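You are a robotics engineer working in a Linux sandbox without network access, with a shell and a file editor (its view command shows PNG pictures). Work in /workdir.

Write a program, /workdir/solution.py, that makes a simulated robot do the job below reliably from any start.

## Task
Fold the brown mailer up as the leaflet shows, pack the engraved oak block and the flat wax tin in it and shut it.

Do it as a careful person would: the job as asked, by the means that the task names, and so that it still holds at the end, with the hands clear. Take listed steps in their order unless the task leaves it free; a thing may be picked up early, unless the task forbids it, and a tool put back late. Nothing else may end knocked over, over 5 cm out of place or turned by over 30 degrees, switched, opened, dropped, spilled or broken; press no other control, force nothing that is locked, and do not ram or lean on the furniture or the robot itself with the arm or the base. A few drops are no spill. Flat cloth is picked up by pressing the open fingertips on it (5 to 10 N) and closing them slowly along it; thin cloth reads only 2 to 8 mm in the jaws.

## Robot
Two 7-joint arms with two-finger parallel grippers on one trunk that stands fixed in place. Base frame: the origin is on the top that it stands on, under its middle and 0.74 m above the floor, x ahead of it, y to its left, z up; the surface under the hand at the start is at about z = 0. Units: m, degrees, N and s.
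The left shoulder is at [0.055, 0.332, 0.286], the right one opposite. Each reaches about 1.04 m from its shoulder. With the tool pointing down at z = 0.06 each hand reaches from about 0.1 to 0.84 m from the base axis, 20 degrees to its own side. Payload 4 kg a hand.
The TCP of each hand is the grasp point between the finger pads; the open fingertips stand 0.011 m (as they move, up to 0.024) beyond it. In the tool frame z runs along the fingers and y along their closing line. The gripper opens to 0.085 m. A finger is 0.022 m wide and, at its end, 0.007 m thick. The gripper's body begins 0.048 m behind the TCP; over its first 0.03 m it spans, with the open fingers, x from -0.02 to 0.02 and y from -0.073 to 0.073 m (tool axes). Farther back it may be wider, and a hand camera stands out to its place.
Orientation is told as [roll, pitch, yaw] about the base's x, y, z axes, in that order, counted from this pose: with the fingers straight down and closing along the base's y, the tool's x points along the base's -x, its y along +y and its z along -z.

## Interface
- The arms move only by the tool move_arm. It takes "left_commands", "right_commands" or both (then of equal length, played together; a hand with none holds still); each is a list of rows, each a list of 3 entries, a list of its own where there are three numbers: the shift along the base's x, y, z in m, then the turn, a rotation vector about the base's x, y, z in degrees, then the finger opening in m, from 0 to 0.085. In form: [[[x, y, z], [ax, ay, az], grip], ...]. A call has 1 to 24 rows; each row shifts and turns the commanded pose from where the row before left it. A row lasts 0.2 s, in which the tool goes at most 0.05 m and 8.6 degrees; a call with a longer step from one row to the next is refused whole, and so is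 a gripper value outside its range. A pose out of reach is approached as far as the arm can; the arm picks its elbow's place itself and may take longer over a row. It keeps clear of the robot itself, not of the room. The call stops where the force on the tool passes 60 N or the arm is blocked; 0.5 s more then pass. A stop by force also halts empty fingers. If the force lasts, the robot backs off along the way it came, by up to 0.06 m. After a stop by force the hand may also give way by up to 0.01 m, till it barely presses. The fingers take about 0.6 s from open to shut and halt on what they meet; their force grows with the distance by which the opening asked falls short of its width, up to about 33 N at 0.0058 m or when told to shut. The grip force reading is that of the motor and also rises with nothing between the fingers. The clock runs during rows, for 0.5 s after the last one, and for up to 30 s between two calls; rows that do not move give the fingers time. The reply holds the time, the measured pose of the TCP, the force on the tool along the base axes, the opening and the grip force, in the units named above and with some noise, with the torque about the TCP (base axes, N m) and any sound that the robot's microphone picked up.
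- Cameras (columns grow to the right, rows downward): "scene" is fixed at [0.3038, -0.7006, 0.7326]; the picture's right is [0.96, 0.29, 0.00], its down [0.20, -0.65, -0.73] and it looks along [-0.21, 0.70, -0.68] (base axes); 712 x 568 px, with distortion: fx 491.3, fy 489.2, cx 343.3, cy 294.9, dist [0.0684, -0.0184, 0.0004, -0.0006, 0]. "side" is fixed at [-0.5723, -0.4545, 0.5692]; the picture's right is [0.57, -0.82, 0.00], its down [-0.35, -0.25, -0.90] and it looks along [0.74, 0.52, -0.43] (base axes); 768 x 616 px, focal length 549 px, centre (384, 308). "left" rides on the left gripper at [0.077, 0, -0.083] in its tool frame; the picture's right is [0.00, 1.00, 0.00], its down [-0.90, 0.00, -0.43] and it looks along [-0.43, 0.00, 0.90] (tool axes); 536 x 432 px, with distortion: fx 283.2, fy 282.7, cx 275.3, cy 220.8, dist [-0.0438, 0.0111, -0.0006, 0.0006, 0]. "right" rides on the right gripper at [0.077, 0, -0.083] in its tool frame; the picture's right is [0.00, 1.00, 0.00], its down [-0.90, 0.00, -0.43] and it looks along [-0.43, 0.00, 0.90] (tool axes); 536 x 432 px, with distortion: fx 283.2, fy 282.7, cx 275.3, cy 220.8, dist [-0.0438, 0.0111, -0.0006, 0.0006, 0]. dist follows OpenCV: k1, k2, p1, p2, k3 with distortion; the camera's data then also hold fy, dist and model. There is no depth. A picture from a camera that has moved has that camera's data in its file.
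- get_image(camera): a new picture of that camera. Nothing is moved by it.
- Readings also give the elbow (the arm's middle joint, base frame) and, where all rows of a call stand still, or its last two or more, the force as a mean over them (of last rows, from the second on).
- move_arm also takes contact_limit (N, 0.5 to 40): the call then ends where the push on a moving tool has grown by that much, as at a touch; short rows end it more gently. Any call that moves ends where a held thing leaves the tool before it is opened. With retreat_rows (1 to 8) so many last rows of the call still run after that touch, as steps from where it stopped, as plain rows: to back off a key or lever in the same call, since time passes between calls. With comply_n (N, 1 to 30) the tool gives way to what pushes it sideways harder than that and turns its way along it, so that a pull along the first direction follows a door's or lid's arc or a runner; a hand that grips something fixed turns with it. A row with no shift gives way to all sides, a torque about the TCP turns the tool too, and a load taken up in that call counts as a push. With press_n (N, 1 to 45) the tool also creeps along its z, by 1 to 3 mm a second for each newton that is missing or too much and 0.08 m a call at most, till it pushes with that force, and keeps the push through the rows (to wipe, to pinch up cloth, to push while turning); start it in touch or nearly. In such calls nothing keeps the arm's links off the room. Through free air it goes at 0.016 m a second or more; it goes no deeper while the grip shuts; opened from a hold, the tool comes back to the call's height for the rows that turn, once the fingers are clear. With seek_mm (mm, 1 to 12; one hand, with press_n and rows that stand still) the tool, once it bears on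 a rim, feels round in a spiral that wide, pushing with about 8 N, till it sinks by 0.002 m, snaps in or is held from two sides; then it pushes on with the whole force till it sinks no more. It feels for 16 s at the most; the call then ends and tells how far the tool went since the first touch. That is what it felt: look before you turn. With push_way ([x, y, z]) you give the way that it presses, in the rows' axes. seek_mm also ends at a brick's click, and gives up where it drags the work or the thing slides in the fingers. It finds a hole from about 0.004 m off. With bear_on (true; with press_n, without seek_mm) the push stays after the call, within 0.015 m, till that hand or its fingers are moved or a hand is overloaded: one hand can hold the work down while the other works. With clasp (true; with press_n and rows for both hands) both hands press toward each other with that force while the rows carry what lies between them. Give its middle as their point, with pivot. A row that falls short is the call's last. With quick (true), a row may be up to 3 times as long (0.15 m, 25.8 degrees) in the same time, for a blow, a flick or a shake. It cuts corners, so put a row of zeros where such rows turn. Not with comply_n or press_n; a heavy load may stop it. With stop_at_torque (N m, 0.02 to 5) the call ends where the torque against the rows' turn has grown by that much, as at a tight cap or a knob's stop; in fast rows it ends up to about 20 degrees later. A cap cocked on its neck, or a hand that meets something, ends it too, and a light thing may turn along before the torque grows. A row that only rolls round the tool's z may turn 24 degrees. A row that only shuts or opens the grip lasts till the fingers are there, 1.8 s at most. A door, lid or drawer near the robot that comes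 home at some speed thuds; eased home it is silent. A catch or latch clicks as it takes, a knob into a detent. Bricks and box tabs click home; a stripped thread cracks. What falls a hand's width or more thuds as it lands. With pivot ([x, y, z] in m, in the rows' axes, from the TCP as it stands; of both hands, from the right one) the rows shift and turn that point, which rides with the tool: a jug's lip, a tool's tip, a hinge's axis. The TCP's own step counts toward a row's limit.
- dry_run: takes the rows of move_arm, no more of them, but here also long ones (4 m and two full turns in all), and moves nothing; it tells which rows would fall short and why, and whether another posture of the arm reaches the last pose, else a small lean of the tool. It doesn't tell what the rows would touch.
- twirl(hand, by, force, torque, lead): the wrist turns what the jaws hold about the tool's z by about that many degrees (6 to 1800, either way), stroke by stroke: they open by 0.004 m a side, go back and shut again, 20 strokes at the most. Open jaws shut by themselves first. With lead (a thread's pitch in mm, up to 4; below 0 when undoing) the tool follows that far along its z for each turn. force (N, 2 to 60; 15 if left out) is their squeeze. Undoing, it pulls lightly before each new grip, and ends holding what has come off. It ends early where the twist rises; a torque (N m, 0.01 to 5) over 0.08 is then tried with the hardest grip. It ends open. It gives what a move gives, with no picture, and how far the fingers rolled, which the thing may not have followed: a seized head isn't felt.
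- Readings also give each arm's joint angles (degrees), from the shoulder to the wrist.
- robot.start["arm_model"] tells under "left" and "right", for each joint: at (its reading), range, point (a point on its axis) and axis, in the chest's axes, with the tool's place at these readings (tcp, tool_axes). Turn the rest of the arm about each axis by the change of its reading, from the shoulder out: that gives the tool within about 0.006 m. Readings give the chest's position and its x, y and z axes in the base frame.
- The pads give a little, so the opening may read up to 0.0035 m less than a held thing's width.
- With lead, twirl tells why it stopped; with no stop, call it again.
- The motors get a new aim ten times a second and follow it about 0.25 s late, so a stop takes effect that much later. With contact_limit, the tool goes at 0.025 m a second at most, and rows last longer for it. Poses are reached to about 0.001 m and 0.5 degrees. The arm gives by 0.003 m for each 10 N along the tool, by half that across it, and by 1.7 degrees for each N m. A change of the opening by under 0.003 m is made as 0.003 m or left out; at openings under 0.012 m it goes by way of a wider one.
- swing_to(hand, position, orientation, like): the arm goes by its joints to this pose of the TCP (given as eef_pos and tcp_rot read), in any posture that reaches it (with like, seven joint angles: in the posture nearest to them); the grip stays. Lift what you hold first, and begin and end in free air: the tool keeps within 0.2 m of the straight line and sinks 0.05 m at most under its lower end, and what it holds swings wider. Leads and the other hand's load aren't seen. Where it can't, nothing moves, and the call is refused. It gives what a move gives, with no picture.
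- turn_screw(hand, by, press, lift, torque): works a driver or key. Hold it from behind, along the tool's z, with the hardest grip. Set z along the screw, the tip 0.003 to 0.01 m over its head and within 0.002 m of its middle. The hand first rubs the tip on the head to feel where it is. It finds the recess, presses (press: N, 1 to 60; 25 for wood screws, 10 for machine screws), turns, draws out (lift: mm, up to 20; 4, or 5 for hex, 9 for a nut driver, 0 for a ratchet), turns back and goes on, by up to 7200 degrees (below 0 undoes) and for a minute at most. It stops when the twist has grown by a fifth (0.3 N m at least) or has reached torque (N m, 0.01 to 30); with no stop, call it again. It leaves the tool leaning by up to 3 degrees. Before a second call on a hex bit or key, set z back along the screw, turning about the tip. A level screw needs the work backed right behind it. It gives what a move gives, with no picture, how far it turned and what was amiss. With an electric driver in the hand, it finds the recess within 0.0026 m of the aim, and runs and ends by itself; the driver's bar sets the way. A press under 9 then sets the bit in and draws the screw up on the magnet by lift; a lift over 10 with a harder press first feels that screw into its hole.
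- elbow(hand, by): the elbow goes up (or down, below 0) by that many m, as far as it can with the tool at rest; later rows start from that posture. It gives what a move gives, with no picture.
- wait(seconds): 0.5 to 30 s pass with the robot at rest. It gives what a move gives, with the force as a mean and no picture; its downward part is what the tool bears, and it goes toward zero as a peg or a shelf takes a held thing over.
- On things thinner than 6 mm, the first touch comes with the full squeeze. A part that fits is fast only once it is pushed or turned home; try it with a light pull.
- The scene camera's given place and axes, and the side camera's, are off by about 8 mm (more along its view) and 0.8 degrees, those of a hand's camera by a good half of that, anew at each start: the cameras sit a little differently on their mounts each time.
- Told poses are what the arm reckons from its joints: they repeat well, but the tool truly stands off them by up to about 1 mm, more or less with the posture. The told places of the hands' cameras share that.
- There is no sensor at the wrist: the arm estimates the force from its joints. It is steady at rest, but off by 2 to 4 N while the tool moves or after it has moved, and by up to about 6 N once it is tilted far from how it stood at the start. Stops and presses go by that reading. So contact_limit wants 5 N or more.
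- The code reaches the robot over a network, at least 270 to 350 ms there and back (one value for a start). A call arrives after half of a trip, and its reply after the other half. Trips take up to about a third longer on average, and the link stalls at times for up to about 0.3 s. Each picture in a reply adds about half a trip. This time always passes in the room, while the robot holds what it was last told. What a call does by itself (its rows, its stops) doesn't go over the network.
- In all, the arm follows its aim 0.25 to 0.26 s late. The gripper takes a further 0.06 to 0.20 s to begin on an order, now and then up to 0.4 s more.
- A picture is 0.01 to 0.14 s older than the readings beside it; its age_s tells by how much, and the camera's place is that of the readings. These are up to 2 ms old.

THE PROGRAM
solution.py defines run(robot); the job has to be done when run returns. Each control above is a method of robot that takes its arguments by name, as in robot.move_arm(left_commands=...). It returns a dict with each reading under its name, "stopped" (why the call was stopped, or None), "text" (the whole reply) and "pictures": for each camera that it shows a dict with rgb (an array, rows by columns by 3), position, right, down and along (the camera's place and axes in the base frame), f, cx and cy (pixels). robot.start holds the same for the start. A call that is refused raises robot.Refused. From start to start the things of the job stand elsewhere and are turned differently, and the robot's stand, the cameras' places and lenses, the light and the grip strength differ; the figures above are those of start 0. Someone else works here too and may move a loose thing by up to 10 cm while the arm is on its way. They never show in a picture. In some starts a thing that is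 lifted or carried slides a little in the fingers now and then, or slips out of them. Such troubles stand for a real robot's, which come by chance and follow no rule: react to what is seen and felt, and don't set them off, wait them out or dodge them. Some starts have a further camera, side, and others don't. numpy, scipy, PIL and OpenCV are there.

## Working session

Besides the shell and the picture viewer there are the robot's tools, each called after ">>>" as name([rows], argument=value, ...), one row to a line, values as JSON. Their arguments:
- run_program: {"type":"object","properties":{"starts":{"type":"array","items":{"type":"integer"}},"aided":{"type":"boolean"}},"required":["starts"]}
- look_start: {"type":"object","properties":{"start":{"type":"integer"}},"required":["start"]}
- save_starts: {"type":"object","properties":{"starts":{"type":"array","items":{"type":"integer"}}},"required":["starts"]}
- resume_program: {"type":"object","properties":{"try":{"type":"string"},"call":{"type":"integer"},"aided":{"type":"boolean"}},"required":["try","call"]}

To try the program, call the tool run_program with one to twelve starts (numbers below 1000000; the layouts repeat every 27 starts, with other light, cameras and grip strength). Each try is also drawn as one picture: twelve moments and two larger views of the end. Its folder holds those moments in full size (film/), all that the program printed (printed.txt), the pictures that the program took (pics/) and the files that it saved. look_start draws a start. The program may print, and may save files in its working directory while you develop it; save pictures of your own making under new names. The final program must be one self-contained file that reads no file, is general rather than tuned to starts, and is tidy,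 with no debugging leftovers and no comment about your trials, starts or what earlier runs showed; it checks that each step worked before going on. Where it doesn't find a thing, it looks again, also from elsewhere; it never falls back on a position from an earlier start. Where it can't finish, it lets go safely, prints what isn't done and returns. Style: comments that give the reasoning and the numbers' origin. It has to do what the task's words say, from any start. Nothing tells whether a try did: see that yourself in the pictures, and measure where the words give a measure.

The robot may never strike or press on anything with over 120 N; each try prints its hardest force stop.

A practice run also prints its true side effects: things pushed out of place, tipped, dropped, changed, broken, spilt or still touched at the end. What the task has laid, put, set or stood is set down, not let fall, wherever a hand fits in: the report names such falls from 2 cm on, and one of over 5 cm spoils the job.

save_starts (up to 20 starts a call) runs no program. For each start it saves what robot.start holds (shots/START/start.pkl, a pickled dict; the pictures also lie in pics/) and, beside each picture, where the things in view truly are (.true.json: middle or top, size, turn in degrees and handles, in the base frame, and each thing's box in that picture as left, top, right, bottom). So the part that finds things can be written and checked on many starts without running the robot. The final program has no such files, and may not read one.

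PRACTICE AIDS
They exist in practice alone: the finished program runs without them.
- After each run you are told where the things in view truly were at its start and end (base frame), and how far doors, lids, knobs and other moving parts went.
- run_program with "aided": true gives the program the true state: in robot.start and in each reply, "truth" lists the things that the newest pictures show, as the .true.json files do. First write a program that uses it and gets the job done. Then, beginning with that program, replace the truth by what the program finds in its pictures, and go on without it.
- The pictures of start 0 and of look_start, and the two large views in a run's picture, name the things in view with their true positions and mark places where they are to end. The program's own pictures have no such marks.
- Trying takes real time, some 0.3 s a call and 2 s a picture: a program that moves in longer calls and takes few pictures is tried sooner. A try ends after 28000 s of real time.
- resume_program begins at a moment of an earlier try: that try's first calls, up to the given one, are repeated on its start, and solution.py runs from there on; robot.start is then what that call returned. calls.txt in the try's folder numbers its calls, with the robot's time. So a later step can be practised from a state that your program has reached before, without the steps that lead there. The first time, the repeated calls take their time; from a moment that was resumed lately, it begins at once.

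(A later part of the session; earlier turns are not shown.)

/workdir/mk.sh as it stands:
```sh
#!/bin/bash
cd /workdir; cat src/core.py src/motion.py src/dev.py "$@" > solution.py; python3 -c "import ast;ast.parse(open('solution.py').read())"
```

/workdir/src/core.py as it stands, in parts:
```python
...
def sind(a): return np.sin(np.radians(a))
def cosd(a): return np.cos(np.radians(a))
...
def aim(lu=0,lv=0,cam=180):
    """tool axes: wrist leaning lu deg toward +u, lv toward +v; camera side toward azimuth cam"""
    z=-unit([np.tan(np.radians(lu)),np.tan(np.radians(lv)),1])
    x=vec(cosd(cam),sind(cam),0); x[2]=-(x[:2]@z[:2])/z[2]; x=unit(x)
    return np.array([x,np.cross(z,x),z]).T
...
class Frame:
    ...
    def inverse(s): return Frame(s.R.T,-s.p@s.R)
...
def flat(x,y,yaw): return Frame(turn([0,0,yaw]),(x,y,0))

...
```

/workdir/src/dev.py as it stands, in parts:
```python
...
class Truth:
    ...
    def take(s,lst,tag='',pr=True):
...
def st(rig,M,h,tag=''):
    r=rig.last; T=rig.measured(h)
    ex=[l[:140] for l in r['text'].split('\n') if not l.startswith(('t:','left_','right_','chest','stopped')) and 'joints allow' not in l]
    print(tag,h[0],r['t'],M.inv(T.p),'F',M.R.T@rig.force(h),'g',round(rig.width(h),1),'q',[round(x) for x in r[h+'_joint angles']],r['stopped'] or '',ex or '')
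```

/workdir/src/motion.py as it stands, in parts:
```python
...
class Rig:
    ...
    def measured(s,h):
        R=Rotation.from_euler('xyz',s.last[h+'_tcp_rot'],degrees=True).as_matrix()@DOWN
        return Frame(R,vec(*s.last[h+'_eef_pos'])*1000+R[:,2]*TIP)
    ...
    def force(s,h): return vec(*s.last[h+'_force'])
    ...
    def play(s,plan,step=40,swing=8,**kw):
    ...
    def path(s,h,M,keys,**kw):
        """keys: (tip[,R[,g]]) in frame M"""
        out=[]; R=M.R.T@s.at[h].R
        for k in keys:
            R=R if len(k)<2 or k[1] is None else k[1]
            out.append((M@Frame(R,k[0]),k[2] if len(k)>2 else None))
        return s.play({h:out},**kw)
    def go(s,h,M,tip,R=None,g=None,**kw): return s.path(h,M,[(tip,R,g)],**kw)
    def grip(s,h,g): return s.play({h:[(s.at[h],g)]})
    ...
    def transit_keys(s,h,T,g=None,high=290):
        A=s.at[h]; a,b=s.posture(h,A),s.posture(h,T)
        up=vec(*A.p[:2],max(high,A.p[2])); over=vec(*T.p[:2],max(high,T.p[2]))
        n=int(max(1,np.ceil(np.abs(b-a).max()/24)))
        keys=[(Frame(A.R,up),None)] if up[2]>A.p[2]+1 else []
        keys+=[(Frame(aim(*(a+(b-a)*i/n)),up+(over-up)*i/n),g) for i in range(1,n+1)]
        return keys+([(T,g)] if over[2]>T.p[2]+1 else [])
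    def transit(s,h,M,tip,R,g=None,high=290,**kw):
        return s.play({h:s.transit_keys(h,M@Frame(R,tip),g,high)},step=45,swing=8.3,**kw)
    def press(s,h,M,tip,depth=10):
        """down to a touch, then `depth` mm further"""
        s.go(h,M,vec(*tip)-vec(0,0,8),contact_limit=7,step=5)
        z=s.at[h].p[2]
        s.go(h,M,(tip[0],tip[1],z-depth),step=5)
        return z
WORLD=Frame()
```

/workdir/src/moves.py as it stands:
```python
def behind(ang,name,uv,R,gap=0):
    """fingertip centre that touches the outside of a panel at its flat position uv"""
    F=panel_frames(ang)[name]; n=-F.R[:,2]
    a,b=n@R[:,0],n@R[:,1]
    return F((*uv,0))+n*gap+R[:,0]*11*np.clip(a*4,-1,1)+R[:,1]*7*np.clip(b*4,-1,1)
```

View /workdir/v/a.png

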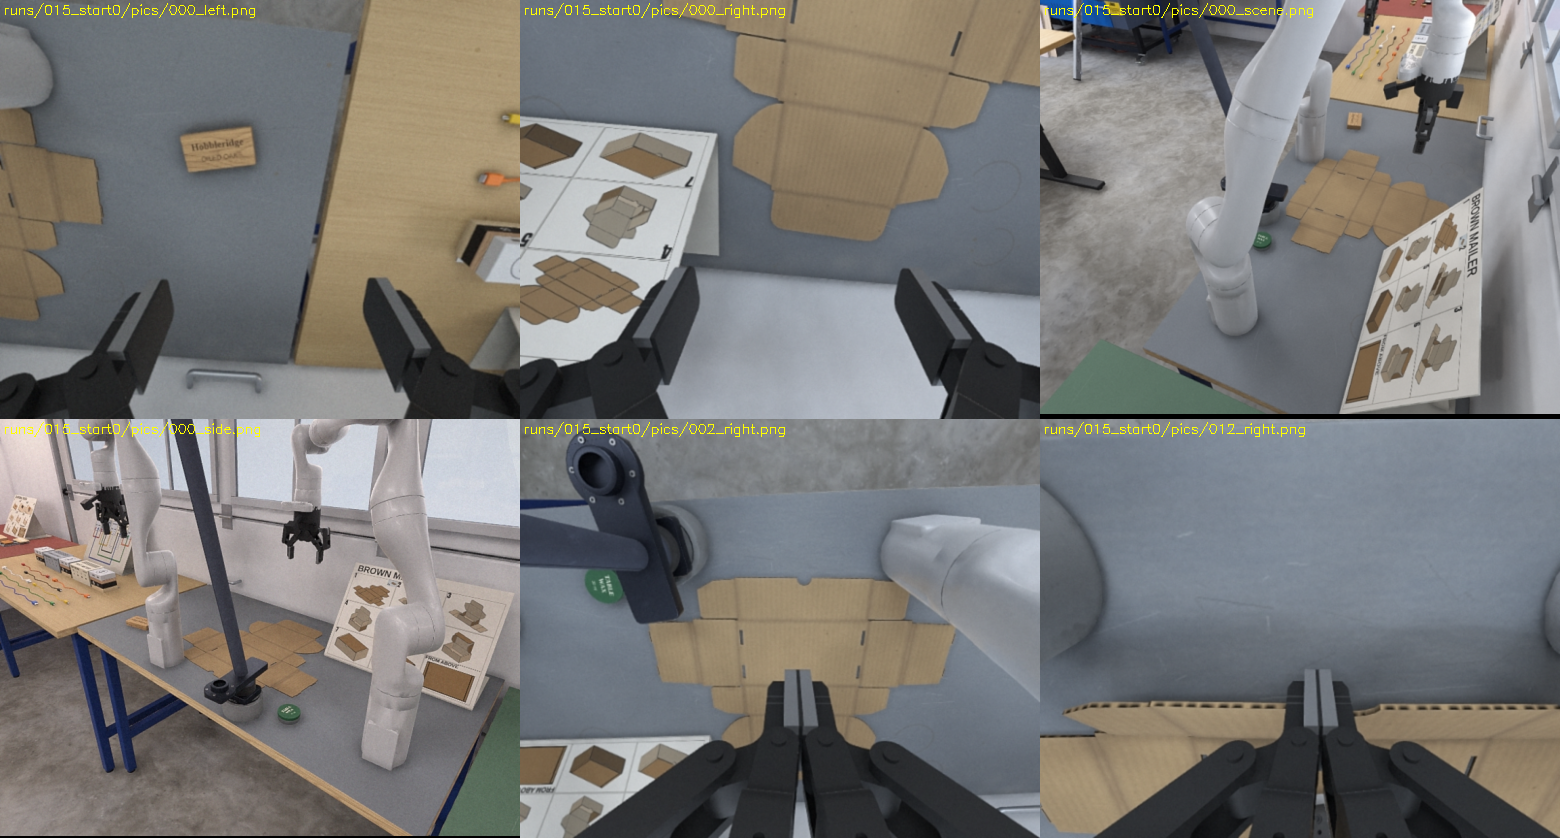

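View /workdir/runs/015_start0/film.png

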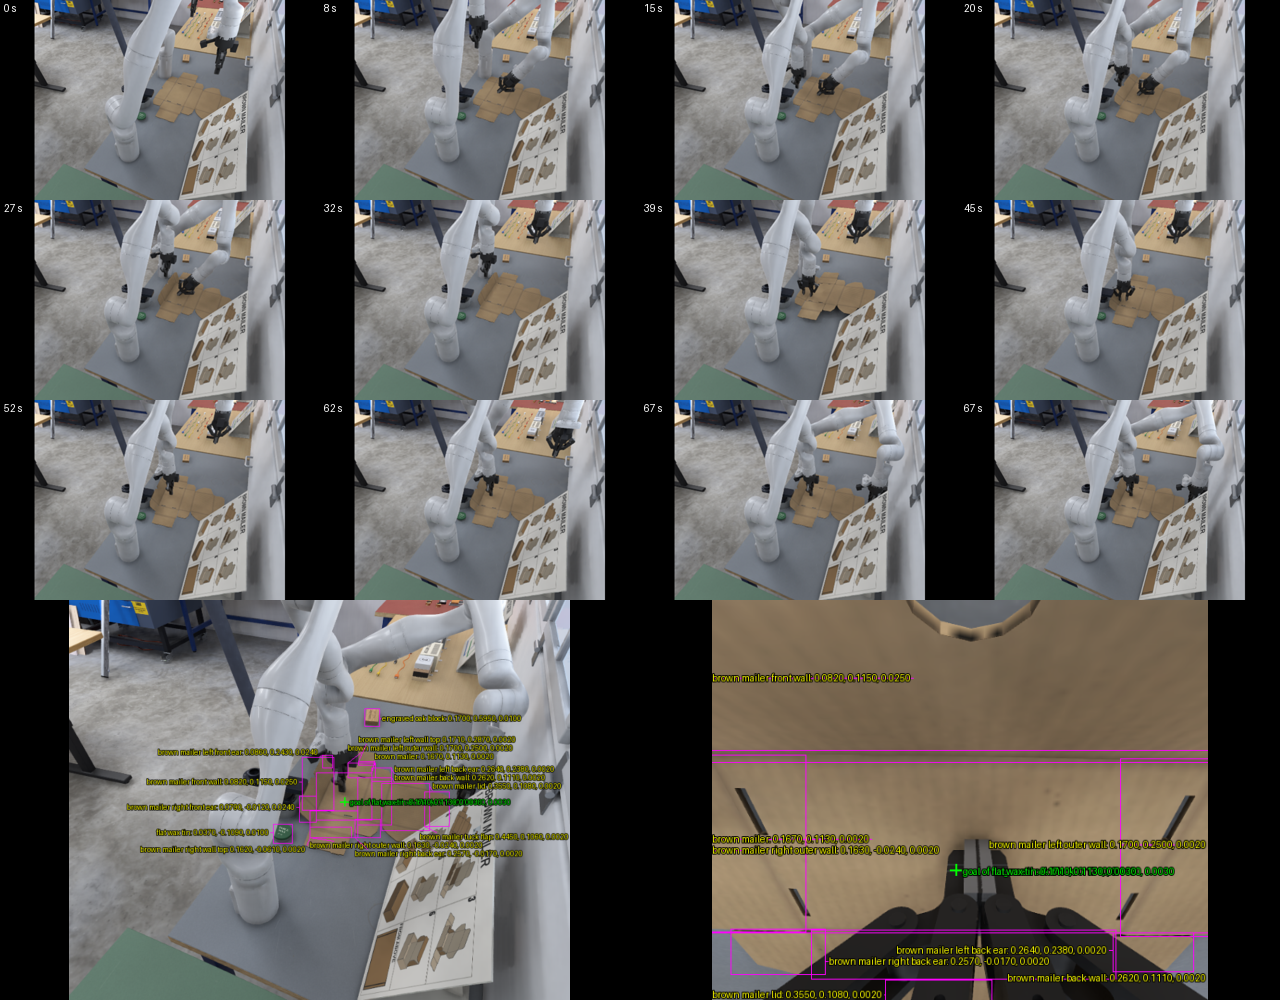

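```bash
cd /workdir; cat > e2.py <<'E'
def run(robot):
    r=Rig(robot); T=Truth(r); M=flat(202.2,154.4,-9); v0=-20
    R=aim(0,0,180)
    def arc(a): return ((behind({'front':a},'front',(-61.4-52,v0),R) if a>90 else (-61.4-12.5-67*cosd(a),v0,53)),)
    r.path('right',M,[arc(a) for a in range(120,59,-10)],step=8); T('slow release','right')
    for hold in (0,3,0):
        r.path('right',M,[arc(a) for a in range(70,131,10)],step=8); 
        if hold: robot.wait(seconds=hold)
        T('held','right')
        r.path('right',M,[arc(a) for a in range(120,59,-10)],step=8); T('hold %d'%hold,'right')
    r.path('right',M,[arc(a) for a in range(70,131,10)],step=8); T('held','right')
    r.path('right',M,[((-85,v0,54),),((-90,v0,120),)]); T('quick','right')
    st(r,M,'left')
    r.go('left',M,(5,v0,60)); st(r,M,'left'); T('holder up','right')
E
./mk.sh src/moves.py e2.py
```

```text
(no output)
```

>>> resume_program(try="015_start0", call=11, aided=true)

```text
start 0: the program ran to its end; ended at 68 s after 21 calls; force stops 0; side effects: none; picture: runs/016_start0/film.png
truly, at the start (base frame, m): brown mailer middle [0.201, 0.155, 0.002], turned -99.0 degrees; engraved oak block middle [0.17, 0.595, 0.01], turned 96.0 degrees; brown mailer inside top [0.205, 0.154, 0.003], turned -99.0 degrees; flat wax tin middle [0.037, -0.109, 0.01], turned -10.0 degrees; brown mailer right lid wing middle [0.37, 0.01, 0.002], turned to 0.0 degrees (shut 90.0, open 0.0); brown mailer lid middle [0.388, 0.126, 0.002], turned to -0.0 degrees (shut 90.0, open 0.0); brown mailer right back ear middle [0.274, 0.014, 0.002], turned to 0.0 degrees (shut 90.0, open 0.0); brown mailer back wall middle [0.296, 0.14, 0.002], turned to -0.0 degrees (shut 90.0, open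 0.0); brown mailer tuck flap middle [0.476, 0.112, 0.002], turned to -0.0 degrees (shut 90.0, open 0.0); brown mailer left lid wing middle [0.406, 0.241, 0.002], turned to 0.0 degrees (shut 90.0, open 0.0); brown mailer right outer wall middle [0.18, 0.019, 0.002], turned to 0.0 degrees (shut 90.0, open 0.0); brown mailer right wall top middle [0.175, -0.017, 0.002], turned to 0.0 degrees (shut 90.0, open 0.0); brown mailer left back ear middle [0.314, 0.266, 0.002], turned to 0.0 degrees (shut 90.0, open 0.0); brown mailer right inner wall middle [0.169, -0.053, 0.002], turned to 0.0 degrees (shut 90.0, open 0.0); mailer leaflet middle [0.431, -0.262, 0.133], turned -95.0 degrees; brown mailer left outer wall middle [0.223, 0.29, 0.002], turned to 0.0 degrees (shut 90.0, open 0.0)
truly, at the end (base frame, m): brown mailer middle [0.202, 0.154, 0.002], turned -99.0 degrees; engraved oak block middle [0.17, 0.595, 0.01], turned 96.0 degrees; brown mailer inside top [0.206, 0.154, 0.003], turned -99.0 degrees; flat wax tin middle [0.037, -0.109, 0.01], turned -10.0 degrees; brown mailer front wall middle [0.134, 0.165, 0.034], turned to 77.0 degrees (shut 90.0, open 0.0); brown mailer back wall middle [0.296, 0.14, 0.002], turned to 0.0 degrees (shut 90.0, open 0.0); brown mailer right outer wall middle [0.181, 0.019, 0.002], turned to 0.0 degrees (shut 90.0, open 0.0); brown mailer right front ear middle [0.115, 0.039, 0.033], turned to 0.0 degrees (shut 90.0, open 0.0); brown mailer right back ear middle [0.275, 0.014, 0.002], turned to 0.0 degrees (shut 90.0, open 0.0); brown mailer left outer wall middle [0.223, 0.29, 0.002], turned to 0.0 degrees (shut 90.0, open 0.0); brown mailer left front ear middle [0.153, 0.291, 0.033], turned to 0.0 degrees (shut 90.0, open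 0.0); brown mailer right wall top middle [0.176, -0.017, 0.002], turned to -0.0 degrees (shut 90.0, open 0.0); brown mailer left back ear middle [0.314, 0.266, 0.002], turned to 0.0 degrees (shut 90.0, open 0.0); brown mailer lid middle [0.388, 0.126, 0.002], turned to -0.0 degrees (shut 90.0, open 0.0); brown mailer left wall top middle [0.228, 0.326, 0.002], turned to -0.0 degrees (shut 90.0, open 0.0); brown mailer right inner wall middle [0.17, -0.053, 0.002], turned to -0.0 degrees (shut 90.0, open 0.0)
truly, parts that move: brown mailer right lid wing turns from 90 (shut) to 0 (open) degrees: 0 at the start, 0 to 0 on the way, 0 at the end; brown mailer lid turns from 90 (shut) to 0 (open) degrees: -0 at the start, -0 to -0 on the way, -0 at the end; brown mailer right back ear turns from 90 (shut) to 0 (open) degrees: 0 at the start, 0 to 0 on the way, 0 at the end; brown mailer back wall turns from 90 (shut) to 0 (open) degrees: -0 at the start, -0 to -0 on the way, 0 at the end; brown mailer tuck flap turns from 90 (shut) to 0 (open) degrees: -0 at the start, -0 to -0 on the way, -0 at the end; brown mailer left lid wing turns from 90 (shut) to 0 (open) degrees: 0 at the start, 0 to 0 on the way, 0 at the end; brown mailer right outer wall turns from 90 (shut) to 0 (open) degrees: 0 at the start, 0 to 0 on the way, 0 at the end; brown mailer right wall top turns from 90 (shut) to 0 (open) degrees: 0 at the start, 0 to 0 on the way, -0 at the end
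TRUE slow release (array([202.2, 154.4]), -9, 'z', 0.002, 'tilt', 0) front=65
TRUE held (array([202.2, 154.4]), -9, 'z', 0.002, 'tilt', 0) front=130
TRUE hold 0 (array([202.2, 154.4]), -9, 'z', 0.002, 'tilt', 0) front=71
TRUE held (array([202.2, 154.4]), -9, 'z', 0.002, 'tilt', 0) front=131
TRUE hold 3 (array([202. , 154.4]), -9, 'z', 0.002, 'tilt', 0) front=76
TRUE held (array([202. , 154.4]), -9, 'z', 0.002, 'tilt', 0) front=131
TRUE hold 0 (array([202. , 154.4]), -9, 'z', 0.002, 'tilt', 0) front=77
TRUE held (array([202. , 154.4]), -9, 'z', 0.002, 'tilt', 0) front=131
TRUE quick (array([202. , 154.4]), -9, 'z', 0.002, 'tilt', 0) front=77
 l 64.8 [ -5.4 -19.6   5.5] F [ 3.4 -1.9 28. ] g 0.0 q [5, 50, -31, 122, 2, 40, -112]  
 l 66.8 [  4.5 -20.   49.4] F [ 0.7 -3.7 -1.8] g 0.0 q [3, 44, -34, 121, 0, 48, -112]  
TRUE holder up (array([202. , 154.4]), -9, 'z', 0.002, 'tilt', 0) front=77
```

```bash
cd /workdir; cat > e3.py <<'E'
def run(robot):
    r=Rig(robot); T=Truth(r); M=T.take(robot.start['truth'],pr=False)
    v0=-30; R=aim(0,0,180)
    r.play({'right':r.transit_keys('right',M@Frame(R,(-150,v0,290)),0),'left':r.transit_keys('left',Frame(aim(0,0,90),(330,300,290)),0)})
    M=T('start','right',pr=False)
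    r.transit('left',M,(35,v0+10,25),aim(30,12,90)); r.go('left',M,(35,v0+10,12))
    r.press('left',M,(35,v0+10,6),12)
    M=T('start','right',pr=False)
    r.go('right',M,(-148,v0,12)); r.go('right',M,(-146,v0,-1.2),step=5)
    K=[((-132.5,v0,-1.2),)]
    for a in range(5,61,5):
        rad=np.interp(a,[0,25,45,90],[60,58,63,67]); z=1.5+67*sind(a)-np.interp(a,[0,25,45],[2.7,8,15])
        K.append(((-61.4-11-rad*cosd(a)-1.5*sind(a),v0,z),))
    r.path('right',M,K,step=5)
    def arc(a): return ((behind({'front':a},'front',(-61.4-52,v0),R) if a>90 else (-61.4-12.5-67*cosd(a),v0,min(53,67*sind(a)-14))),)
    out=[]; cur=60
    for goal,hold in ((60,6),(90,0),(90,6),(120,0),(120,2),(120,8),(140,0),(140,8),(155,8),(170,8)):
        r.path('right',M,[arc(a) for a in list(np.arange(cur,goal,12))+[goal]],step=14)
        if hold: robot.wait(seconds=hold)
        T('','right',pr=False); a=T.ang['front']; f=np.linalg.norm(r.force('right'))
        cur=max(20,goal*.4)
        r.path('right',M,[arc(a) for a in list(np.arange(goal,cur,-15))+[cur]],step=25)
        T('','right',pr=False); out.append(f"{a:.0f}/{hold}s/{f:.1f}N>{T.ang['front']:.0f}")
    robot.wait(seconds=20); T('','right',pr=False)
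    print(' '.join(out),'later',T.ang['front'])
E
./mk.sh src/moves.py e3.py
```

```text
(no output)
```

>>> run_program(starts=[0,18,26,27], aided=true)

```text
start 0: the program ran to its end; ended at 158 s after 59 calls; force stops 0; side effects: sample mailer is still touched; picture: runs/017_start0/film.png
truly, at the start (base frame, m): brown mailer middle [0.201, 0.155, 0.002], turned -99.0 degrees; engraved oak block middle [0.17, 0.595, 0.01], turned 96.0 degrees; brown mailer inside top [0.205, 0.154, 0.003], turned -99.0 degrees; flat wax tin middle [0.037, -0.109, 0.01], turned -10.0 degrees; brown mailer right lid wing middle [0.37, 0.01, 0.002], turned to 0.0 degrees (shut 90.0, open 0.0); brown mailer lid middle [0.388, 0.126, 0.002], turned to -0.0 degrees (shut 90.0, open 0.0); brown mailer right back ear middle [0.274, 0.014, 0.002], turned to 0.0 degrees (shut 90.0, open 0.0); brown mailer back wall middle [0.296, 0.14, 0.002], turned to -0.0 degrees (shut 90.0, open 0.0); brown mailer tuck flap middle [0.476, 0.112, 0.002], turned to -0.0 degrees (shut 90.0, open 0.0); brown mailer left lid wing middle [0.406, 0.241, 0.002], turned to 0.0 degrees (shut 90.0, open 0.0); brown mailer right outer wall middle [0.18, 0.019, 0.002], turned to 0.0 degrees (shut 90.0, open 0.0); brown mailer right wall top middle [0.175, -0.017, 0.002], turned to 0.0 degrees (shut 90.0, open 0.0); brown mailer left back ear middle [0.314, 0.266, 0.002], turned to 0.0 degrees (shut 90.0, open 0.0); brown mailer right inner wall middle [0.169, -0.053, 0.002], turned to 0.0 degrees (shut 90.0, open 0.0); mailer leaflet middle [0.431, -0.262, 0.133], turned -95.0 degrees; brown mailer left outer wall middle [0.223, 0.29, 0.002], turned to 0.0 degrees (shut 90.0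, open 0.0)
truly, at the end (base frame, m): brown mailer middle [0.203, 0.154, 0.002], turned -98.0 degrees; engraved oak block middle [0.17, 0.595, 0.01], turned 96.0 degrees; brown mailer inside top [0.207, 0.153, 0.003], turned -98.0 degrees; flat wax tin middle [0.037, -0.109, 0.01], turned -10.0 degrees; brown mailer back wall middle [0.297, 0.14, 0.002], turned to 0.0 degrees (shut 90.0, open 0.0); brown mailer front wall middle [0.145, 0.162, 0.035], turned to 96.2 degrees (shut 90.0, open 0.0); brown mailer right front ear middle [0.109, 0.046, 0.036], turned to -44.1 degrees (shut 90.0, open 0.0); brown mailer right back ear middle [0.277, 0.014, 0.002], turned to 0.0 degrees (shut 90.0, open 0.0); brown mailer right outer wall middle [0.183, 0.018, 0.002], turned to 0.0 degrees (shut 90.0, open 0.0); brown mailer lid middle [0.389, 0.126, 0.002], turned to -0.0 degrees (shut 90.0, open 0.0); brown mailer left back ear middle [0.314, 0.266, 0.002], turned to 0.0 degrees (shut 90.0, open 0.0); brown mailer left front ear middle [0.144, 0.283, 0.036], turned to -44.1 degrees (shut 90.0, open 0.0); brown mailer left outer wall middle [0.223, 0.289, 0.002], turned to 0.0 degrees (shut 90.0, open 0.0); brown mailer right wall top middle [0.177, -0.018, 0.002], turned to -0.0 degrees (shut 90.0, open 0.0); brown mailer right lid wing middle [0.373, 0.01, 0.002], turned to 0.0 degrees (shut 90.0, open 0.0); brown mailer left lid wing middle [0.407, 0.241, 0.002], turned to -0.0 degrees (shut 90.0, open 0.0)
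truly, parts that move: brown mailer right lid wing turns from 90 (shut) to 0 (open) degrees: 0 at the start, 0 to 0 on the way, 0 at the end; brown mailer lid turns from 90 (shut) to 0 (open) degrees: -0 at the start, -0 to -0 on the way, -0 at the end; brown mailer right back ear turns from 90 (shut) to 0 (open) degrees: 0 at the start, 0 to 0 on the way, 0 at the end; brown mailer back wall turns from 90 (shut) to 0 (open) degrees: -0 at the start, -0 to -0 on the way, 0 at the end; brown mailer tuck flap turns from 90 (shut) to 0 (open) degrees: -0 at the start, -0 to -0 on the way, -0 at the end; brown mailer left lid wing turns from 90 (shut) to 0 (open) degrees: 0 at the start, 0 to 0 on the way, -0 at the end; brown mailer right outer wall turns from 90 (shut) to 0 (open) degrees: 0 at the start, 0 to 0 on the way, 0 at the end; brown mailer right wall top turns from 90 (shut) to 0 (open) degrees: 0 at the start, 0 to 0 on the way, -0 at the end
47/6s/18.0N>19 88/0s/3.7N>44 88/6s/2.6N>50 117/0s/3.3N>61 118/2s/3.4N>67 118/8s/2.9N>70 136/0s/6.2N>76 137/8s/7.0N>82 149/8s/18.2N>89 161/8s/26.0N>96 later 96.2

start 18: the program ran to its end; ended at 152 s after 59 calls; force stops 0; side effects: sample mailer is still touched; picture: runs/017_start18/film.png
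truly, at the start (base frame, m): brown mailer middle [0.213, 0.086, 0.002], turned -98.0 degrees; engraved oak block middle [0.358, 0.3, 0.01], turned 38.0 degrees; brown mailer inside top [0.217, 0.086, 0.003], turned -98.0 degrees; flat wax tin middle [0.078, -0.214, 0.01], turned -113.0 degrees; brown mailer right lid wing middle [0.384, -0.055, 0.002], turned to 0.0 degrees (shut 90.0, open 0.0); brown mailer tuck flap middle [0.489, 0.049, 0.002], turned to -0.0 degrees (shut 90.0, open 0.0); mailer leaflet middle [0.43, -0.322, 0.133], turned -99.0 degrees; brown mailer lid middle [0.4, 0.061, 0.002], turned to -0.0 degrees (shut 90.0, open 0.0); brown mailer right back ear middle [0.289, -0.053, 0.002], turned to 0.0 degrees (shut 90.0, open 0.0); brown mailer back wall middle [0.307, 0.074, 0.002], turned to -0.0 degrees (shut 90.0, open 0.0); brown mailer right outer wall middle [0.194, -0.049, 0.002], turned to 0.0 degrees (shut 90.0, open 0.0); brown mailer right wall top middle [0.189, -0.086, 0.002], turned to 0.0 degrees (shut 90.0, open 0.0); brown mailer left lid wing middle [0.416, 0.177, 0.002], turned to 0.0 degrees (shut 90.0, open 0.0); brown mailer right inner wall middle [0.185, -0.122, 0.002], turned to 0.0 degrees (shut 90.0, open 0.0); brown mailer left inner wall middle [0.241, 0.295, 0.002], turned to 0.0 degrees (shut 90.0, open 0.0); brown mailer left back ear middle [0.323, 0.2, 0.002], turned to 0.0 degrees (shut 90.0, open 0.0)
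truly, at the end (base frame, m): brown mailer middle [0.215, 0.085, 0.002], turned -97.0 degrees; engraved oak block middle [0.358, 0.3, 0.01], turned 38.0 degrees; brown mailer inside top [0.219, 0.085, 0.003], turned -97.0 degrees; flat wax tin middle [0.078, -0.214, 0.01], turned -113.0 degrees; brown mailer back wall middle [0.31, 0.073, 0.002], turned to 0.0 degrees (shut 90.0, open 0.0); brown mailer front wall middle [0.158, 0.093, 0.035], turned to 96.3 degrees (shut 90.0, open 0.0); brown mailer right front ear middle [0.124, -0.023, 0.036], turned to -44.3 degrees (shut 90.0, open 0.0); brown mailer right back ear middle [0.292, -0.053, 0.002], turned to 0.0 degrees (shut 90.0, open 0.0); brown mailer right outer wall middle [0.198, -0.05, 0.002], turned to 0.0 degrees (shut 90.0, open 0.0); brown mailer lid middle [0.402, 0.062, 0.002], turned to -0.0 degrees (shut 90.0, open 0.0); brown mailer left back ear middle [0.324, 0.2, 0.002], turned to 0.0 degrees (shut 90.0, open 0.0); brown mailer left front ear middle [0.154, 0.214, 0.036], turned to -44.3 degrees (shut 90.0, open 0.0); brown mailer left outer wall middle [0.233, 0.221, 0.002], turned to 0.0 degrees (shut 90.0, open 0.0); brown mailer right wall top middle [0.193, -0.087, 0.002], turned to -0.0 degrees (shut 90.0, open 0.0); brown mailer right lid wing middle [0.388, -0.055, 0.002], turned to 0.0 degrees (shut 90.0, open 0.0); brown mailer left lid wing middle [0.418, 0.178, 0.002], turned to -0.0 degrees (shut 90.0, open 0.0)
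truly, parts that move: brown mailer right lid wing turns from 90 (shut) to 0 (open) degrees: 0 at the start, 0 to 0 on the way, 0 at the end; brown mailer tuck flap turns from 90 (shut) to 0 (open) degrees: -0 at the start, -0 to -0 on the way, -0 at the end; brown mailer lid turns from 90 (shut) to 0 (open) degrees: -0 at the start, -0 to -0 on the way, -0 at the end; brown mailer right back ear turns from 90 (shut) to 0 (open) degrees: 0 at the start, 0 to 0 on the way, 0 at the end; brown mailer back wall turns from 90 (shut) to 0 (open) degrees: -0 at the start, -0 to -0 on the way, 0 at the end; brown mailer right outer wall turns from 90 (shut) to 0 (open) degrees: 0 at the start, 0 to 0 on the way, 0 at the end; brown mailer right wall top turns from 90 (shut) to 0 (open) degrees: 0 at the start, 0 to 0 on the way, -0 at the end; brown mailer left lid wing turns from 90 (shut) to 0 (open) degrees: 0 at the start, 0 to 0 on the way, -0 at the end
47/6s/20.8N>13 87/0s/4.2N>44 87/6s/4.1N>50 117/0s/4.5N>60 116/2s/3.9N>66 117/8s/4.1N>69 136/0s/6.7N>75 136/8s/5.7N>81 150/8s/18.7N>89 161/8s/17.5N>96 later 96.3

start 26: the program ran to its end; ended at 154 s after 59 calls; force stops 0; side effects: sample mailer is still touched; picture: runs/017_start26/film.png
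truly, at the start (base frame, m): brown mailer middle [0.191, 0.086, 0.002], turned -106.0 degrees; engraved oak block middle [0.192, 0.543, 0.01], turned 77.0 degrees; brown mailer inside top [0.195, 0.085, 0.003], turned -106.0 degrees; flat wax tin middle [0.205, -0.33, 0.01], turned -15.0 degrees; brown mailer lid middle [0.372, 0.034, 0.002], turned to -0.0 degrees (shut 90.0, open 0.0); brown mailer tuck flap middle [0.458, 0.009, 0.002], turned to 0.0 degrees (shut 90.0, open 0.0); brown mailer back wall middle [0.282, 0.06, 0.002], turned to 0.0 degrees (shut 90.0, open 0.0); brown mailer left lid wing middle [0.405, 0.146, 0.002], turned to 0.0 degrees (shut 90.0, open 0.0); brown mailer right lid wing middle [0.34, -0.079, 0.002], turned to 0.0 degrees (shut 90.0, open 0.0); brown mailer left back ear middle [0.316, 0.183, 0.002], turned to 0.0 degrees (shut 90.0, open 0.0); brown mailer right back ear middle [0.246, -0.062, 0.002], turned to 0.0 degrees (shut 90.0, open 0.0); brown mailer left outer wall middle [0.229, 0.218, 0.002], turned to 0.0 degrees (shut 90.0, open 0.0); brown mailer right outer wall middle [0.153, -0.046, 0.002], turned to 0.0 degrees (shut 90.0, open 0.0); brown mailer left wall top middle [0.239, 0.253, 0.002], turned to 0.0 degrees (shut 90.0, open 0.0); brown mailer right wall top middle [0.143, -0.081, 0.002], turned to 0.0 degrees (shut 90.0, open 0.0); brown mailer left inner wall middle [0.249, 0.288, 0.002], turned to 0.0 degrees (shut 90.0, open 0.0)
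truly, at the end (base frame, m): brown mailer middle [0.192, 0.085, 0.002], turned -106.0 degrees; engraved oak block middle [0.192, 0.543, 0.01], turned 77.0 degrees; brown mailer inside top [0.196, 0.084, 0.003], turned -106.0 degrees; flat wax tin middle [0.205, -0.33, 0.01], turned -15.0 degrees; brown mailer back wall middle [0.283, 0.059, 0.002], turned to 0.0 degrees (shut 90.0, open 0.0); brown mailer front wall middle [0.101, 0.11, 0.005], turned to 5.8 degrees (shut 90.0, open 0.0); brown mailer right front ear middle [0.067, -0.013, 0.005], turned to -0.4 degrees (shut 90.0, open 0.0); brown mailer right back ear middle [0.248, -0.063, 0.002], turned to 0.0 degrees (shut 90.0, open 0.0); brown mailer right outer wall middle [0.155, -0.047, 0.002], turned to 0.0 degrees (shut 90.0, open 0.0); brown mailer lid middle [0.373, 0.034, 0.002], turned to -0.0 degrees (shut 90.0, open 0.0); brown mailer left back ear middle [0.316, 0.182, 0.002], turned to 0.0 degrees (shut 90.0, open 0.0); brown mailer left outer wall middle [0.229, 0.217, 0.002], turned to 0.0 degrees (shut 90.0, open 0.0); brown mailer right wall top middle [0.145, -0.083, 0.002], turned to -0.0 degrees (shut 90.0, open 0.0); brown mailer left front ear middle [0.136, 0.233, 0.005], turned to -0.0 degrees (shut 90.0, open 0.0); brown mailer right lid wing middle [0.342, -0.079, 0.002], turned to 0.1 degrees (shut 90.0, open 0.0); brown mailer left lid wing middle [0.405, 0.146, 0.002], turned to -0.0 degrees (shut 90.0, open 0.0)
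truly, parts that move: brown mailer lid turns from 90 (shut) to 0 (open) degrees: -0 at the start, -0 to -0 on the way, -0 at the end; brown mailer tuck flap turns from 90 (shut) to 0 (open) degrees: 0 at the start, 0 to 0 on the way, 0 at the end; brown mailer back wall turns from 90 (shut) to 0 (open) degrees: 0 at the start, 0 to 0 on the way, 0 at the end; brown mailer left lid wing turns from 90 (shut) to 0 (open) degrees: 0 at the start, 0 to 0 on the way, -0 at the end; brown mailer right lid wing turns from 90 (shut) to 0 (open) degrees: 0 at the start, 0 to 0.2 on the way, 0.1 at the end; brown mailer left back ear turns from 90 (shut) to 0 (open) degrees: 0 at the start, 0 to 0 on the way, 0 at the end; brown mailer right back ear turns from 90 (shut) to 0 (open) degrees: 0 at the start, 0 to 0 on the way, 0 at the end; brown mailer left outer wall turns from 90 (shut) to 0 (open) degrees: 0 at the start, 0 to 0 on the way, 0 at the end
6/6s/0.8N>6 6/0s/1.2N>6 6/6s/0.3N>6 6/0s/1.5N>6 6/2s/0.7N>6 6/8s/0.8N>6 6/0s/1.1N>6 6/8s/1.0N>6 6/8s/1.2N>6 6/8s/0.5N>6 later 5.8

start 27: the program ran to its end; ended at 158 s after 59 calls; force stops 0; side effects: sample mailer is still touched; picture: runs/017_start27/film.png
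truly, at the start (base frame, m): brown mailer middle [0.201, 0.155, 0.002], turned -99.0 degrees; engraved oak block middle [0.17, 0.595, 0.01], turned 96.0 degrees; brown mailer inside top [0.205, 0.154, 0.003], turned -99.0 degrees; flat wax tin middle [0.037, -0.109, 0.01], turned -10.0 degrees; brown mailer right lid wing middle [0.37, 0.01, 0.002], turned to 0.0 degrees (shut 90.0, open 0.0); brown mailer lid middle [0.388, 0.126, 0.002], turned to -0.0 degrees (shut 90.0, open 0.0); brown mailer right back ear middle [0.274, 0.014, 0.002], turned to 0.0 degrees (shut 90.0, open 0.0); brown mailer tuck flap middle [0.476, 0.112, 0.002], turned to -0.0 degrees (shut 90.0, open 0.0); brown mailer back wall middle [0.296, 0.14, 0.002], turned to -0.0 degrees (shut 90.0, open 0.0); brown mailer right outer wall middle [0.18, 0.019, 0.002], turned to 0.0 degrees (shut 90.0, open 0.0); brown mailer left lid wing middle [0.406, 0.241, 0.002], turned to 0.0 degrees (shut 90.0, open 0.0); brown mailer right wall top middle [0.175, -0.017, 0.002], turned to 0.0 degrees (shut 90.0, open 0.0); brown mailer right inner wall middle [0.169, -0.053, 0.002], turned to 0.0 degrees (shut 90.0, open 0.0); brown mailer left back ear middle [0.314, 0.266, 0.002], turned to 0.0 degrees (shut 90.0, open 0.0); mailer leaflet middle [0.431, -0.262, 0.133], turned -95.0 degrees; brown mailer right front ear middle [0.089, 0.043, 0.002], turned to -0.0 degrees (shut 90.0, open 0.0)
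truly, at the end (base frame, m): brown mailer middle [0.203, 0.154, 0.002], turned -98.0 degrees; engraved oak block middle [0.17, 0.595, 0.01], turned 96.0 degrees; brown mailer inside top [0.207, 0.153, 0.003], turned -98.0 degrees; flat wax tin middle [0.037, -0.109, 0.01], turned -10.0 degrees; brown mailer back wall middle [0.297, 0.14, 0.002], turned to 0.0 degrees (shut 90.0, open 0.0); brown mailer front wall middle [0.145, 0.162, 0.035], turned to 96.2 degrees (shut 90.0, open 0.0); brown mailer right front ear middle [0.109, 0.047, 0.036], turned to -44.2 degrees (shut 90.0, open 0.0); brown mailer right back ear middle [0.277, 0.014, 0.002], turned to 0.0 degrees (shut 90.0, open 0.0); brown mailer right outer wall middle [0.182, 0.018, 0.002], turned to 0.0 degrees (shut 90.0, open 0.0); brown mailer lid middle [0.389, 0.126, 0.002], turned to -0.0 degrees (shut 90.0, open 0.0); brown mailer left back ear middle [0.314, 0.266, 0.002], turned to 0.0 degrees (shut 90.0, open 0.0); brown mailer left front ear middle [0.144, 0.284, 0.036], turned to -44.2 degrees (shut 90.0, open 0.0); brown mailer left outer wall middle [0.223, 0.289, 0.002], turned to 0.0 degrees (shut 90.0, open 0.0); brown mailer right wall top middle [0.177, -0.018, 0.002], turned to -0.0 degrees (shut 90.0, open 0.0); brown mailer right lid wing middle [0.372, 0.01, 0.002], turned to 0.0 degrees (shut 90.0, open 0.0); brown mailer left lid wing middle [0.407, 0.242, 0.002], turned to -0.0 degrees (shut 90.0, open 0.0)
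truly, parts that move: brown mailer right lid wing turns from 90 (shut) to 0 (open) degrees: 0 at the start, 0 to 0 on the way, 0 at the end; brown mailer lid turns from 90 (shut) to 0 (open) degrees: -0 at the start, -0 to -0 on the way, -0 at the end; brown mailer right back ear turns from 90 (shut) to 0 (open) degrees: 0 at the start, 0 to 0 on the way, 0 at the end; brown mailer tuck flap turns from 90 (shut) to 0 (open) degrees: -0 at the start, -0 to -0 on the way, -0 at the end; brown mailer back wall turns from 90 (shut) to 0 (open) degrees: -0 at the start, -0 to -0 on the way, 0 at the end; brown mailer right outer wall turns from 90 (shut) to 0 (open) degrees: 0 at the start, 0 to 0 on the way, 0 at the end; brown mailer left lid wing turns from 90 (shut) to 0 (open) degrees: 0 at the start, 0 to 0 on the way, -0 at the end; brown mailer right wall top turns from 90 (shut) to 0 (open) degrees: 0 at the start, 0 to 0 on the way, -0 at the end
47/6s/18.0N>13 88/0s/2.8N>44 89/6s/2.5N>51 117/0s/5.1N>61 118/2s/5.2N>67 118/8s/3.8N>70 137/0s/8.2N>76 137/8s/7.0N>81 148/8s/16.8N>88 161/8s/30.1N>96 later 96.2
```

```bash
cd /workdir; cat >> src/motion.py <<'E'
def _sync(s,h): s.at[h]=s.measured(h)
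Rig.sync=_sync
E
cat > e1.py <<'E'
def run(robot):
    r=Rig(robot); T=Truth(r); M=T.take(robot.start['truth'],pr=False)
    v0=-20; R=aim(0,0,180)
    r.play({'right':r.transit_keys('right',M@Frame(R,(-150,v0,290)),0),'left':r.transit_keys('left',Frame(aim(0,0,90),(330,300,290)),0)})
    M=T('start','right',pr=False)
    r.transit('left',M,(5,v0,25),aim(28,12,90)); r.go('left',M,(5,v0,12))
    r.press('left',M,(5,v0,6),11)
    r.go('right',M,(-148,v0,12)); r.go('right',M,(-146,v0,-1.2),step=5)
    K=[((-132.5,v0,-1.2),)]
    for a in range(5,133,5):
        if a<=90:
            ins=np.interp(a,[0,20,50,70],[7,8,6,0]); z=1.5+67*sind(a)-np.interp(a,[0,25,50,70],[2.7,4,6,14])
            K.append(((-61.4-11-67*cosd(a)-1.5*sind(a)+ins,v0,z),))
        else: K.append((behind({'front':a+3},'front',(-61.4-52,v0),R),))
    r.path('right',M,K[:7],step=7); st(r,M,'right'); T('30','right')
    r.path('right',M,K[7:11],step=7); st(r,M,'right'); T('50','right')
    r.path('right',M,K[11:15],step=7); st(r,M,'right'); T('70','right')
    r.path('right',M,K[15:],step=8); robot.wait(seconds=3); T('130','right')
    r.path('right',M,[((-100,v0,54),),((-100,v0,120),)])
    r.go('left',M,(15,v0,70)); r.transit('left',WORLD,(330,300,290),aim(0,0,90))
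    M=T('free','right')
    r.transit('right',M,(-68,-55,95),aim(0,0,90),55,high=130)
    r.path('right',M,[((-66,-55,40),),((-61.4,-55,8),)]); r.grip('right',0); st(r,M,'right'); M=T('pinched','right')
    G=M.inverse()@r.at['right']; N=flat(160,135,24)
    r.play({'right':[(N@G,0)]},step=12,swing=4); st(r,N,'right'); M=T('moved','right')
    r.grip('right',50); r.go('right',M,(-61.4,-55,100)); r.grip('right',0)
    r.transit('right',M,(-25,0,15),aim(-8,0,180),high=120)
    r.press('right',M,(-25,0,6),10); st(r,M,'right'); M=T('held','right')
    r.transit('left',M,(332,0,15),aim(0,0,180)); st(r,M,'left'); T('','left')
E
./mk.sh src/moves.py e1.py
```

```text
(no output)
```

>>> run_program(starts=[0], aided=true)

```text
start 0: the program ran to its end; ended at 73 s after 37 calls; force stops 0; side effects: sample mailer is still touched; picture: runs/018_start0/film.png
truly, at the start (base frame, m): brown mailer middle [0.201, 0.155, 0.002], turned -99.0 degrees; engraved oak block middle [0.17, 0.595, 0.01], turned 96.0 degrees; brown mailer inside top [0.205, 0.154, 0.003], turned -99.0 degrees; flat wax tin middle [0.037, -0.109, 0.01], turned -10.0 degrees; brown mailer right lid wing middle [0.37, 0.01, 0.002], turned to 0.0 degrees (shut 90.0, open 0.0); brown mailer lid middle [0.388, 0.126, 0.002], turned to -0.0 degrees (shut 90.0, open 0.0); brown mailer right back ear middle [0.274, 0.014, 0.002], turned to 0.0 degrees (shut 90.0, open 0.0); brown mailer back wall middle [0.296, 0.14, 0.002], turned to -0.0 degrees (shut 90.0, open 0.0); brown mailer tuck flap middle [0.476, 0.112, 0.002], turned to -0.0 degrees (shut 90.0, open 0.0); brown mailer left lid wing middle [0.406, 0.241, 0.002], turned to 0.0 degrees (shut 90.0, open 0.0); brown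 mailer right outer wall middle [0.18, 0.019, 0.002], turned to 0.0 degrees (shut 90.0, open 0.0); brown mailer right wall top middle [0.175, -0.017, 0.002], turned to 0.0 degrees (shut 90.0, open 0.0); brown mailer left back ear middle [0.314, 0.266, 0.002], turned to 0.0 degrees (shut 90.0, open 0.0); brown mailer right inner wall middle [0.169, -0.053, 0.002], turned to 0.0 degrees (shut 90.0, open 0.0); mailer leaflet middle [0.431, -0.262, 0.133], turned -95.0 degrees; brown mailer left outer wall middle [0.223, 0.29, 0.002], turned to 0.0 degrees (shut 90.0, open 0.0)
truly, at the end (base frame, m): brown mailer middle [0.16, 0.135, 0.002], turned -66.0 degrees; engraved oak block middle [0.17, 0.595, 0.01], turned 96.0 degrees; brown mailer inside top [0.164, 0.136, 0.003], turned -66.0 degrees; flat wax tin middle [0.037, -0.109, 0.01], turned -10.0 degrees; brown mailer front wall middle [0.097, 0.107, 0.034], turned to 75.9 degrees (shut 90.0, open 0.0); brown mailer tuck flap middle [0.414, 0.248, 0.002], turned to 0.0 degrees (shut 90.0, open 0.0); brown mailer back wall middle [0.247, 0.174, 0.002], turned to -0.0 degrees (shut 90.0, open 0.0); brown mailer right front ear middle [0.149, -0.01, 0.033], turned to 0.0 degrees (shut 90.0, open 0.0); brown mailer left front ear middle [0.045, 0.223, 0.033], turned to 0.0 degrees (shut 90.0, open 0.0); brown mailer right outer wall middle [0.216, 0.01, 0.002], turned to 0.1 degrees (shut 90.0, open 0.0); brown mailer left outer wall middle [0.104, 0.26, 0.002], turned to 0.1 degrees (shut 90.0, open 0.0); brown mailer lid middle [0.332, 0.212, 0.002], turned to -0.0 degrees (shut 90.0, open 0.0); brown mailer right wall top middle [0.231, -0.024, 0.002], turned to 0.0 degrees (shut 90.0, open 0.0); brown mailer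 right back ear middle [0.298, 0.057, 0.002], turned to 0.1 degrees (shut 90.0, open 0.0); brown mailer left wall top middle [0.089, 0.294, 0.002], turned to 0.0 degrees (shut 90.0, open 0.0); brown mailer left back ear middle [0.194, 0.289, 0.002], turned to 0.2 degrees (shut 90.0, open 0.0)
truly, parts that move: brown mailer right lid wing turns from 90 (shut) to 0 (open) degrees: 0 at the start, 0 to 0 on the way, 0 at the end; brown mailer lid turns from 90 (shut) to 0 (open) degrees: -0 at the start, -0 to -0 on the way, -0 at the end; brown mailer right back ear turns from 90 (shut) to 0 (open) degrees: 0 at the start, 0 to 0.1 on the way, 0.1 at the end; brown mailer back wall turns from 90 (shut) to 0 (open) degrees: -0 at the start, -0 to -0 on the way, -0 at the end; brown mailer tuck flap turns from 90 (shut) to 0 (open) degrees: -0 at the start, -0 to -0 on the way, 0 at the end; brown mailer left lid wing turns from 90 (shut) to 0 (open) degrees: 0 at the start, 0 to 0 on the way, 0 at the end; brown mailer right outer wall turns from 90 (shut) to 0 (open) degrees: 0 at the start, 0 to 0.1 on the way, 0.1 at the end; brown mailer right wall top turns from 90 (shut) to 0 (open) degrees: 0 at the start, 0 to 0 on the way, 0 at the end
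 r 17.8 [-132.1  -20.8   31.2] F [-12.5   0.8  -0.7] g 0.0 q [85, 42, -5, 97, 3, 41, 80]  
TRUE 30 (array([201.8, 154.4]), -9, 'z', 0.002, 'tilt', 0) front=28
 r 20.1 [-118.   -20.7   50.2] F [-12.1  -1.6   5.1] g 0.0 q [84, 40, -5, 97, 4, 44, 82]  
TRUE 50 (array([201.8, 154.4]), -9, 'z', 0.002, 'tilt', 0) front=48
 r 22.3 [-106.1  -20.5   58.8] F [-14.2  -6.5  14.1] g 0.0 q [82, 39, -5, 97, 4, 45, 83]  
TRUE 70 (array([202. , 154.4]), -9, 'z', 0.002, 'tilt', 0) front=61
TRUE 130 (array([202. , 154.4]), -9, 'z', 0.002, 'tilt', 0) front=132
TRUE free (array([202. , 154.4]), -9, 'z', 0.002, 'tilt', 0) front=76
 r 45.7 [-60.9 -55.6   8.3] F [ 0.4 -0.3  0.1] g 2.9 q [90, 41, 14, 107, -17, 34, 17]  
TRUE pinched (array([202.6, 154. ]), -9, 'z', 0.002, 'tilt', 0) front=90
 r 48.9 [-61.3 -55.2   8.9] F [ 1.4 -1.2 -2.1] g 2.9 q [83, 37, 4, 116, -6, 27, 40]  
TRUE moved (array([160. , 134.8]), 24, 'z', 0.002, 'tilt', 0) front=90
 r 61.6 [-24.7  -1.1   4. ] F [-3.1 -8.5 20.2] g 0.0 q [80, 41, -7, 108, 24, 30, 98]  
TRUE held (array([160. , 134.4]), 24, 'z', 0.002, 'tilt', 0) front=76
 l 72.7 [330.4   1.3  14.1] F [-0.9 -1.7 -1.1] g 0.0 q [-15, 42, -34, 113, 40, 36, 111]  
TRUE  (array([160. , 134.8]), 24, 'z', 0.002, 'tilt', 0) front=76
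```

```bash
cd /workdir; cat > chain.py <<'E'
import numpy as np
from scipy.optimize import fsolve
np.set_printoptions(suppress=True,precision=1,linewidth=160)
def el(t): return np.sign(t)*np.interp(abs(t),[0,20,45,90,180],[0,20,30,42,80])
def solve(L,k,w,a0,gam,x0):
    def f(x):
        th=np.r_[a0,x[1:]]; ph=np.radians(np.cumsum(th)); d=np.c_[np.cos(ph),np.sin(ph)]*L[:,None]; P=np.r_[[[0,0]],np.cumsum(d,0)]
        F=x[0]*np.array([-np.cos(np.radians(gam)),np.sin(np.radians(gam))]); out=[]
        for i in range(len(L)):
            r=P[-1]-P[i]; m=r[0]*F[1]-r[1]*F[0]-sum(w[j]*(P[j]+d[j]/2-P[i])[0] for j in range(i,len(L)))
            out.append(m-k[i]*el(th[i]))
        f.P=P; return out
    x=fsolve(f,x0); f(x); return x,f.P[-1]
for name,L,k,w in (('lid',[67.1,119.5,63],[4.5,4.1,4.],[.09,.14,.05]),('side',[67,6.8,66.5],[2.8,2.7,2.7],[.037,.004,.034])):
    L=np.array(L)
    for gam in (35,10):
        x=np.r_[1,2,1.]; print(name,gam)
        for a in (2,5,10,15,20,30,40,50,60):
            x,P=solve(L,k,w,a,gam,x); print('  ',a,x,P,round(np.hypot(*P),1),round(np.degrees(np.arctan2(P[1],P[0])),1))
E
python3 chain.py
```

```text
lid 35
   2 [0.3 3.6 2.3] [248.4  22.5] 249.4 5.2
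   5 [0.3 6.1 3.3] [245.1  44.5] 249.1 10.3
   10 [ 0.4 10.4  4.8] [235.1  80.1] 248.4 18.8
   15 [ 0.4 14.7  6.2] [219.7 113.4] 247.3 27.3
   20 [ 0.5 18.8  7.6] [199.6 143.4] 245.8 35.7
   30 [ 0.5 24.2  8.2] [157.2 186.3] 243.8 49.9
   40 [ 0.6 30.4  8.6] [103.6 217.5] 240.9 64.5
   50 [ 0.7 34.   8.6] [ 52.6 233.2] 239.0 77.3
   60 [ 0.8 35.5  8.4] [  6.9 238.2] 238.3 88.3
lid 10
   2 [0.6 4.  2.7] [248.2  24.2] 249.4 5.6
   5 [0.6 6.8 3.7] [244.6  47. ] 249.0 10.9
   10 [ 0.6 11.3  5.4] [233.6  83.5] 248.1 19.7
   15 [ 0.6 15.8  7. ] [217.2 117.3] 246.8 28.4
   20 [ 0.6 20.7  8.5] [194.9 148.5] 245.0 37.3
   30 [ 0.6 28.4  9.1] [145.  193.5] 241.8 53.2
   40 [ 0.6 35.1  9.5] [ 88.  221.4] 238.2 68.3
   50 [ 0.6 39.4  9.6] [ 34.4 233.1] 235.6 81.6
   60 [ 0.7 41.6  9.5] [-13. 234.] 234.3 93.2
side 35
   2 [0.1 1.6 1.5] [140.    8.8] 140.2 3.6
   5 [0.2 3.4 3.2] [138.6  20.2] 140.1 8.3
   10 [0.3 6.4 5.9] [134.   38.8] 139.5 16.2
   15 [0.4 9.4 8.6] [126.6  56.4] 138.6 24.0
   20 [ 0.5 12.3 11.3] [116.9  72.4] 137.5 31.8
   30 [ 0.5 14.1 12.9] [99.1 94. ] 136.6 43.5
   40 [ 0.6 15.7 14.2] [ 78.  111.1] 135.8 54.9
   50 [ 0.7 16.6 14.9] [ 55.6 123.3] 135.3 65.7
   60 [ 0.8 16.9 15.1] [ 32.6 131.1] 135.1 76.0
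side 10
   2 [0.3 1.8 1.7] [139.9   9.2] 140.2 3.8
   5 [0.4 3.8 3.6] [138.4  21.2] 140.0 8.7
   10 [0.5 7.3 6.8] [133.2  40.9] 139.3 17.1
   15 [ 0.6 10.8 10. ] [124.8  59.2] 138.1 25.4
   20 [ 0.6 14.1 13. ] [113.9  75.4] 136.6 33.5
   30 [ 0.6 15.9 14.6] [95.5 96.3] 135.6 45.2
   40 [ 0.7 17.5 16.1] [ 73.7 112.6] 134.6 56.8
   50 [ 0.7 18.6 16.9] [ 50.8 123.9] 134.0 67.7
   60 [ 0.7 19.  17.2] [ 27.6 130.8] 133.7 78.1
```

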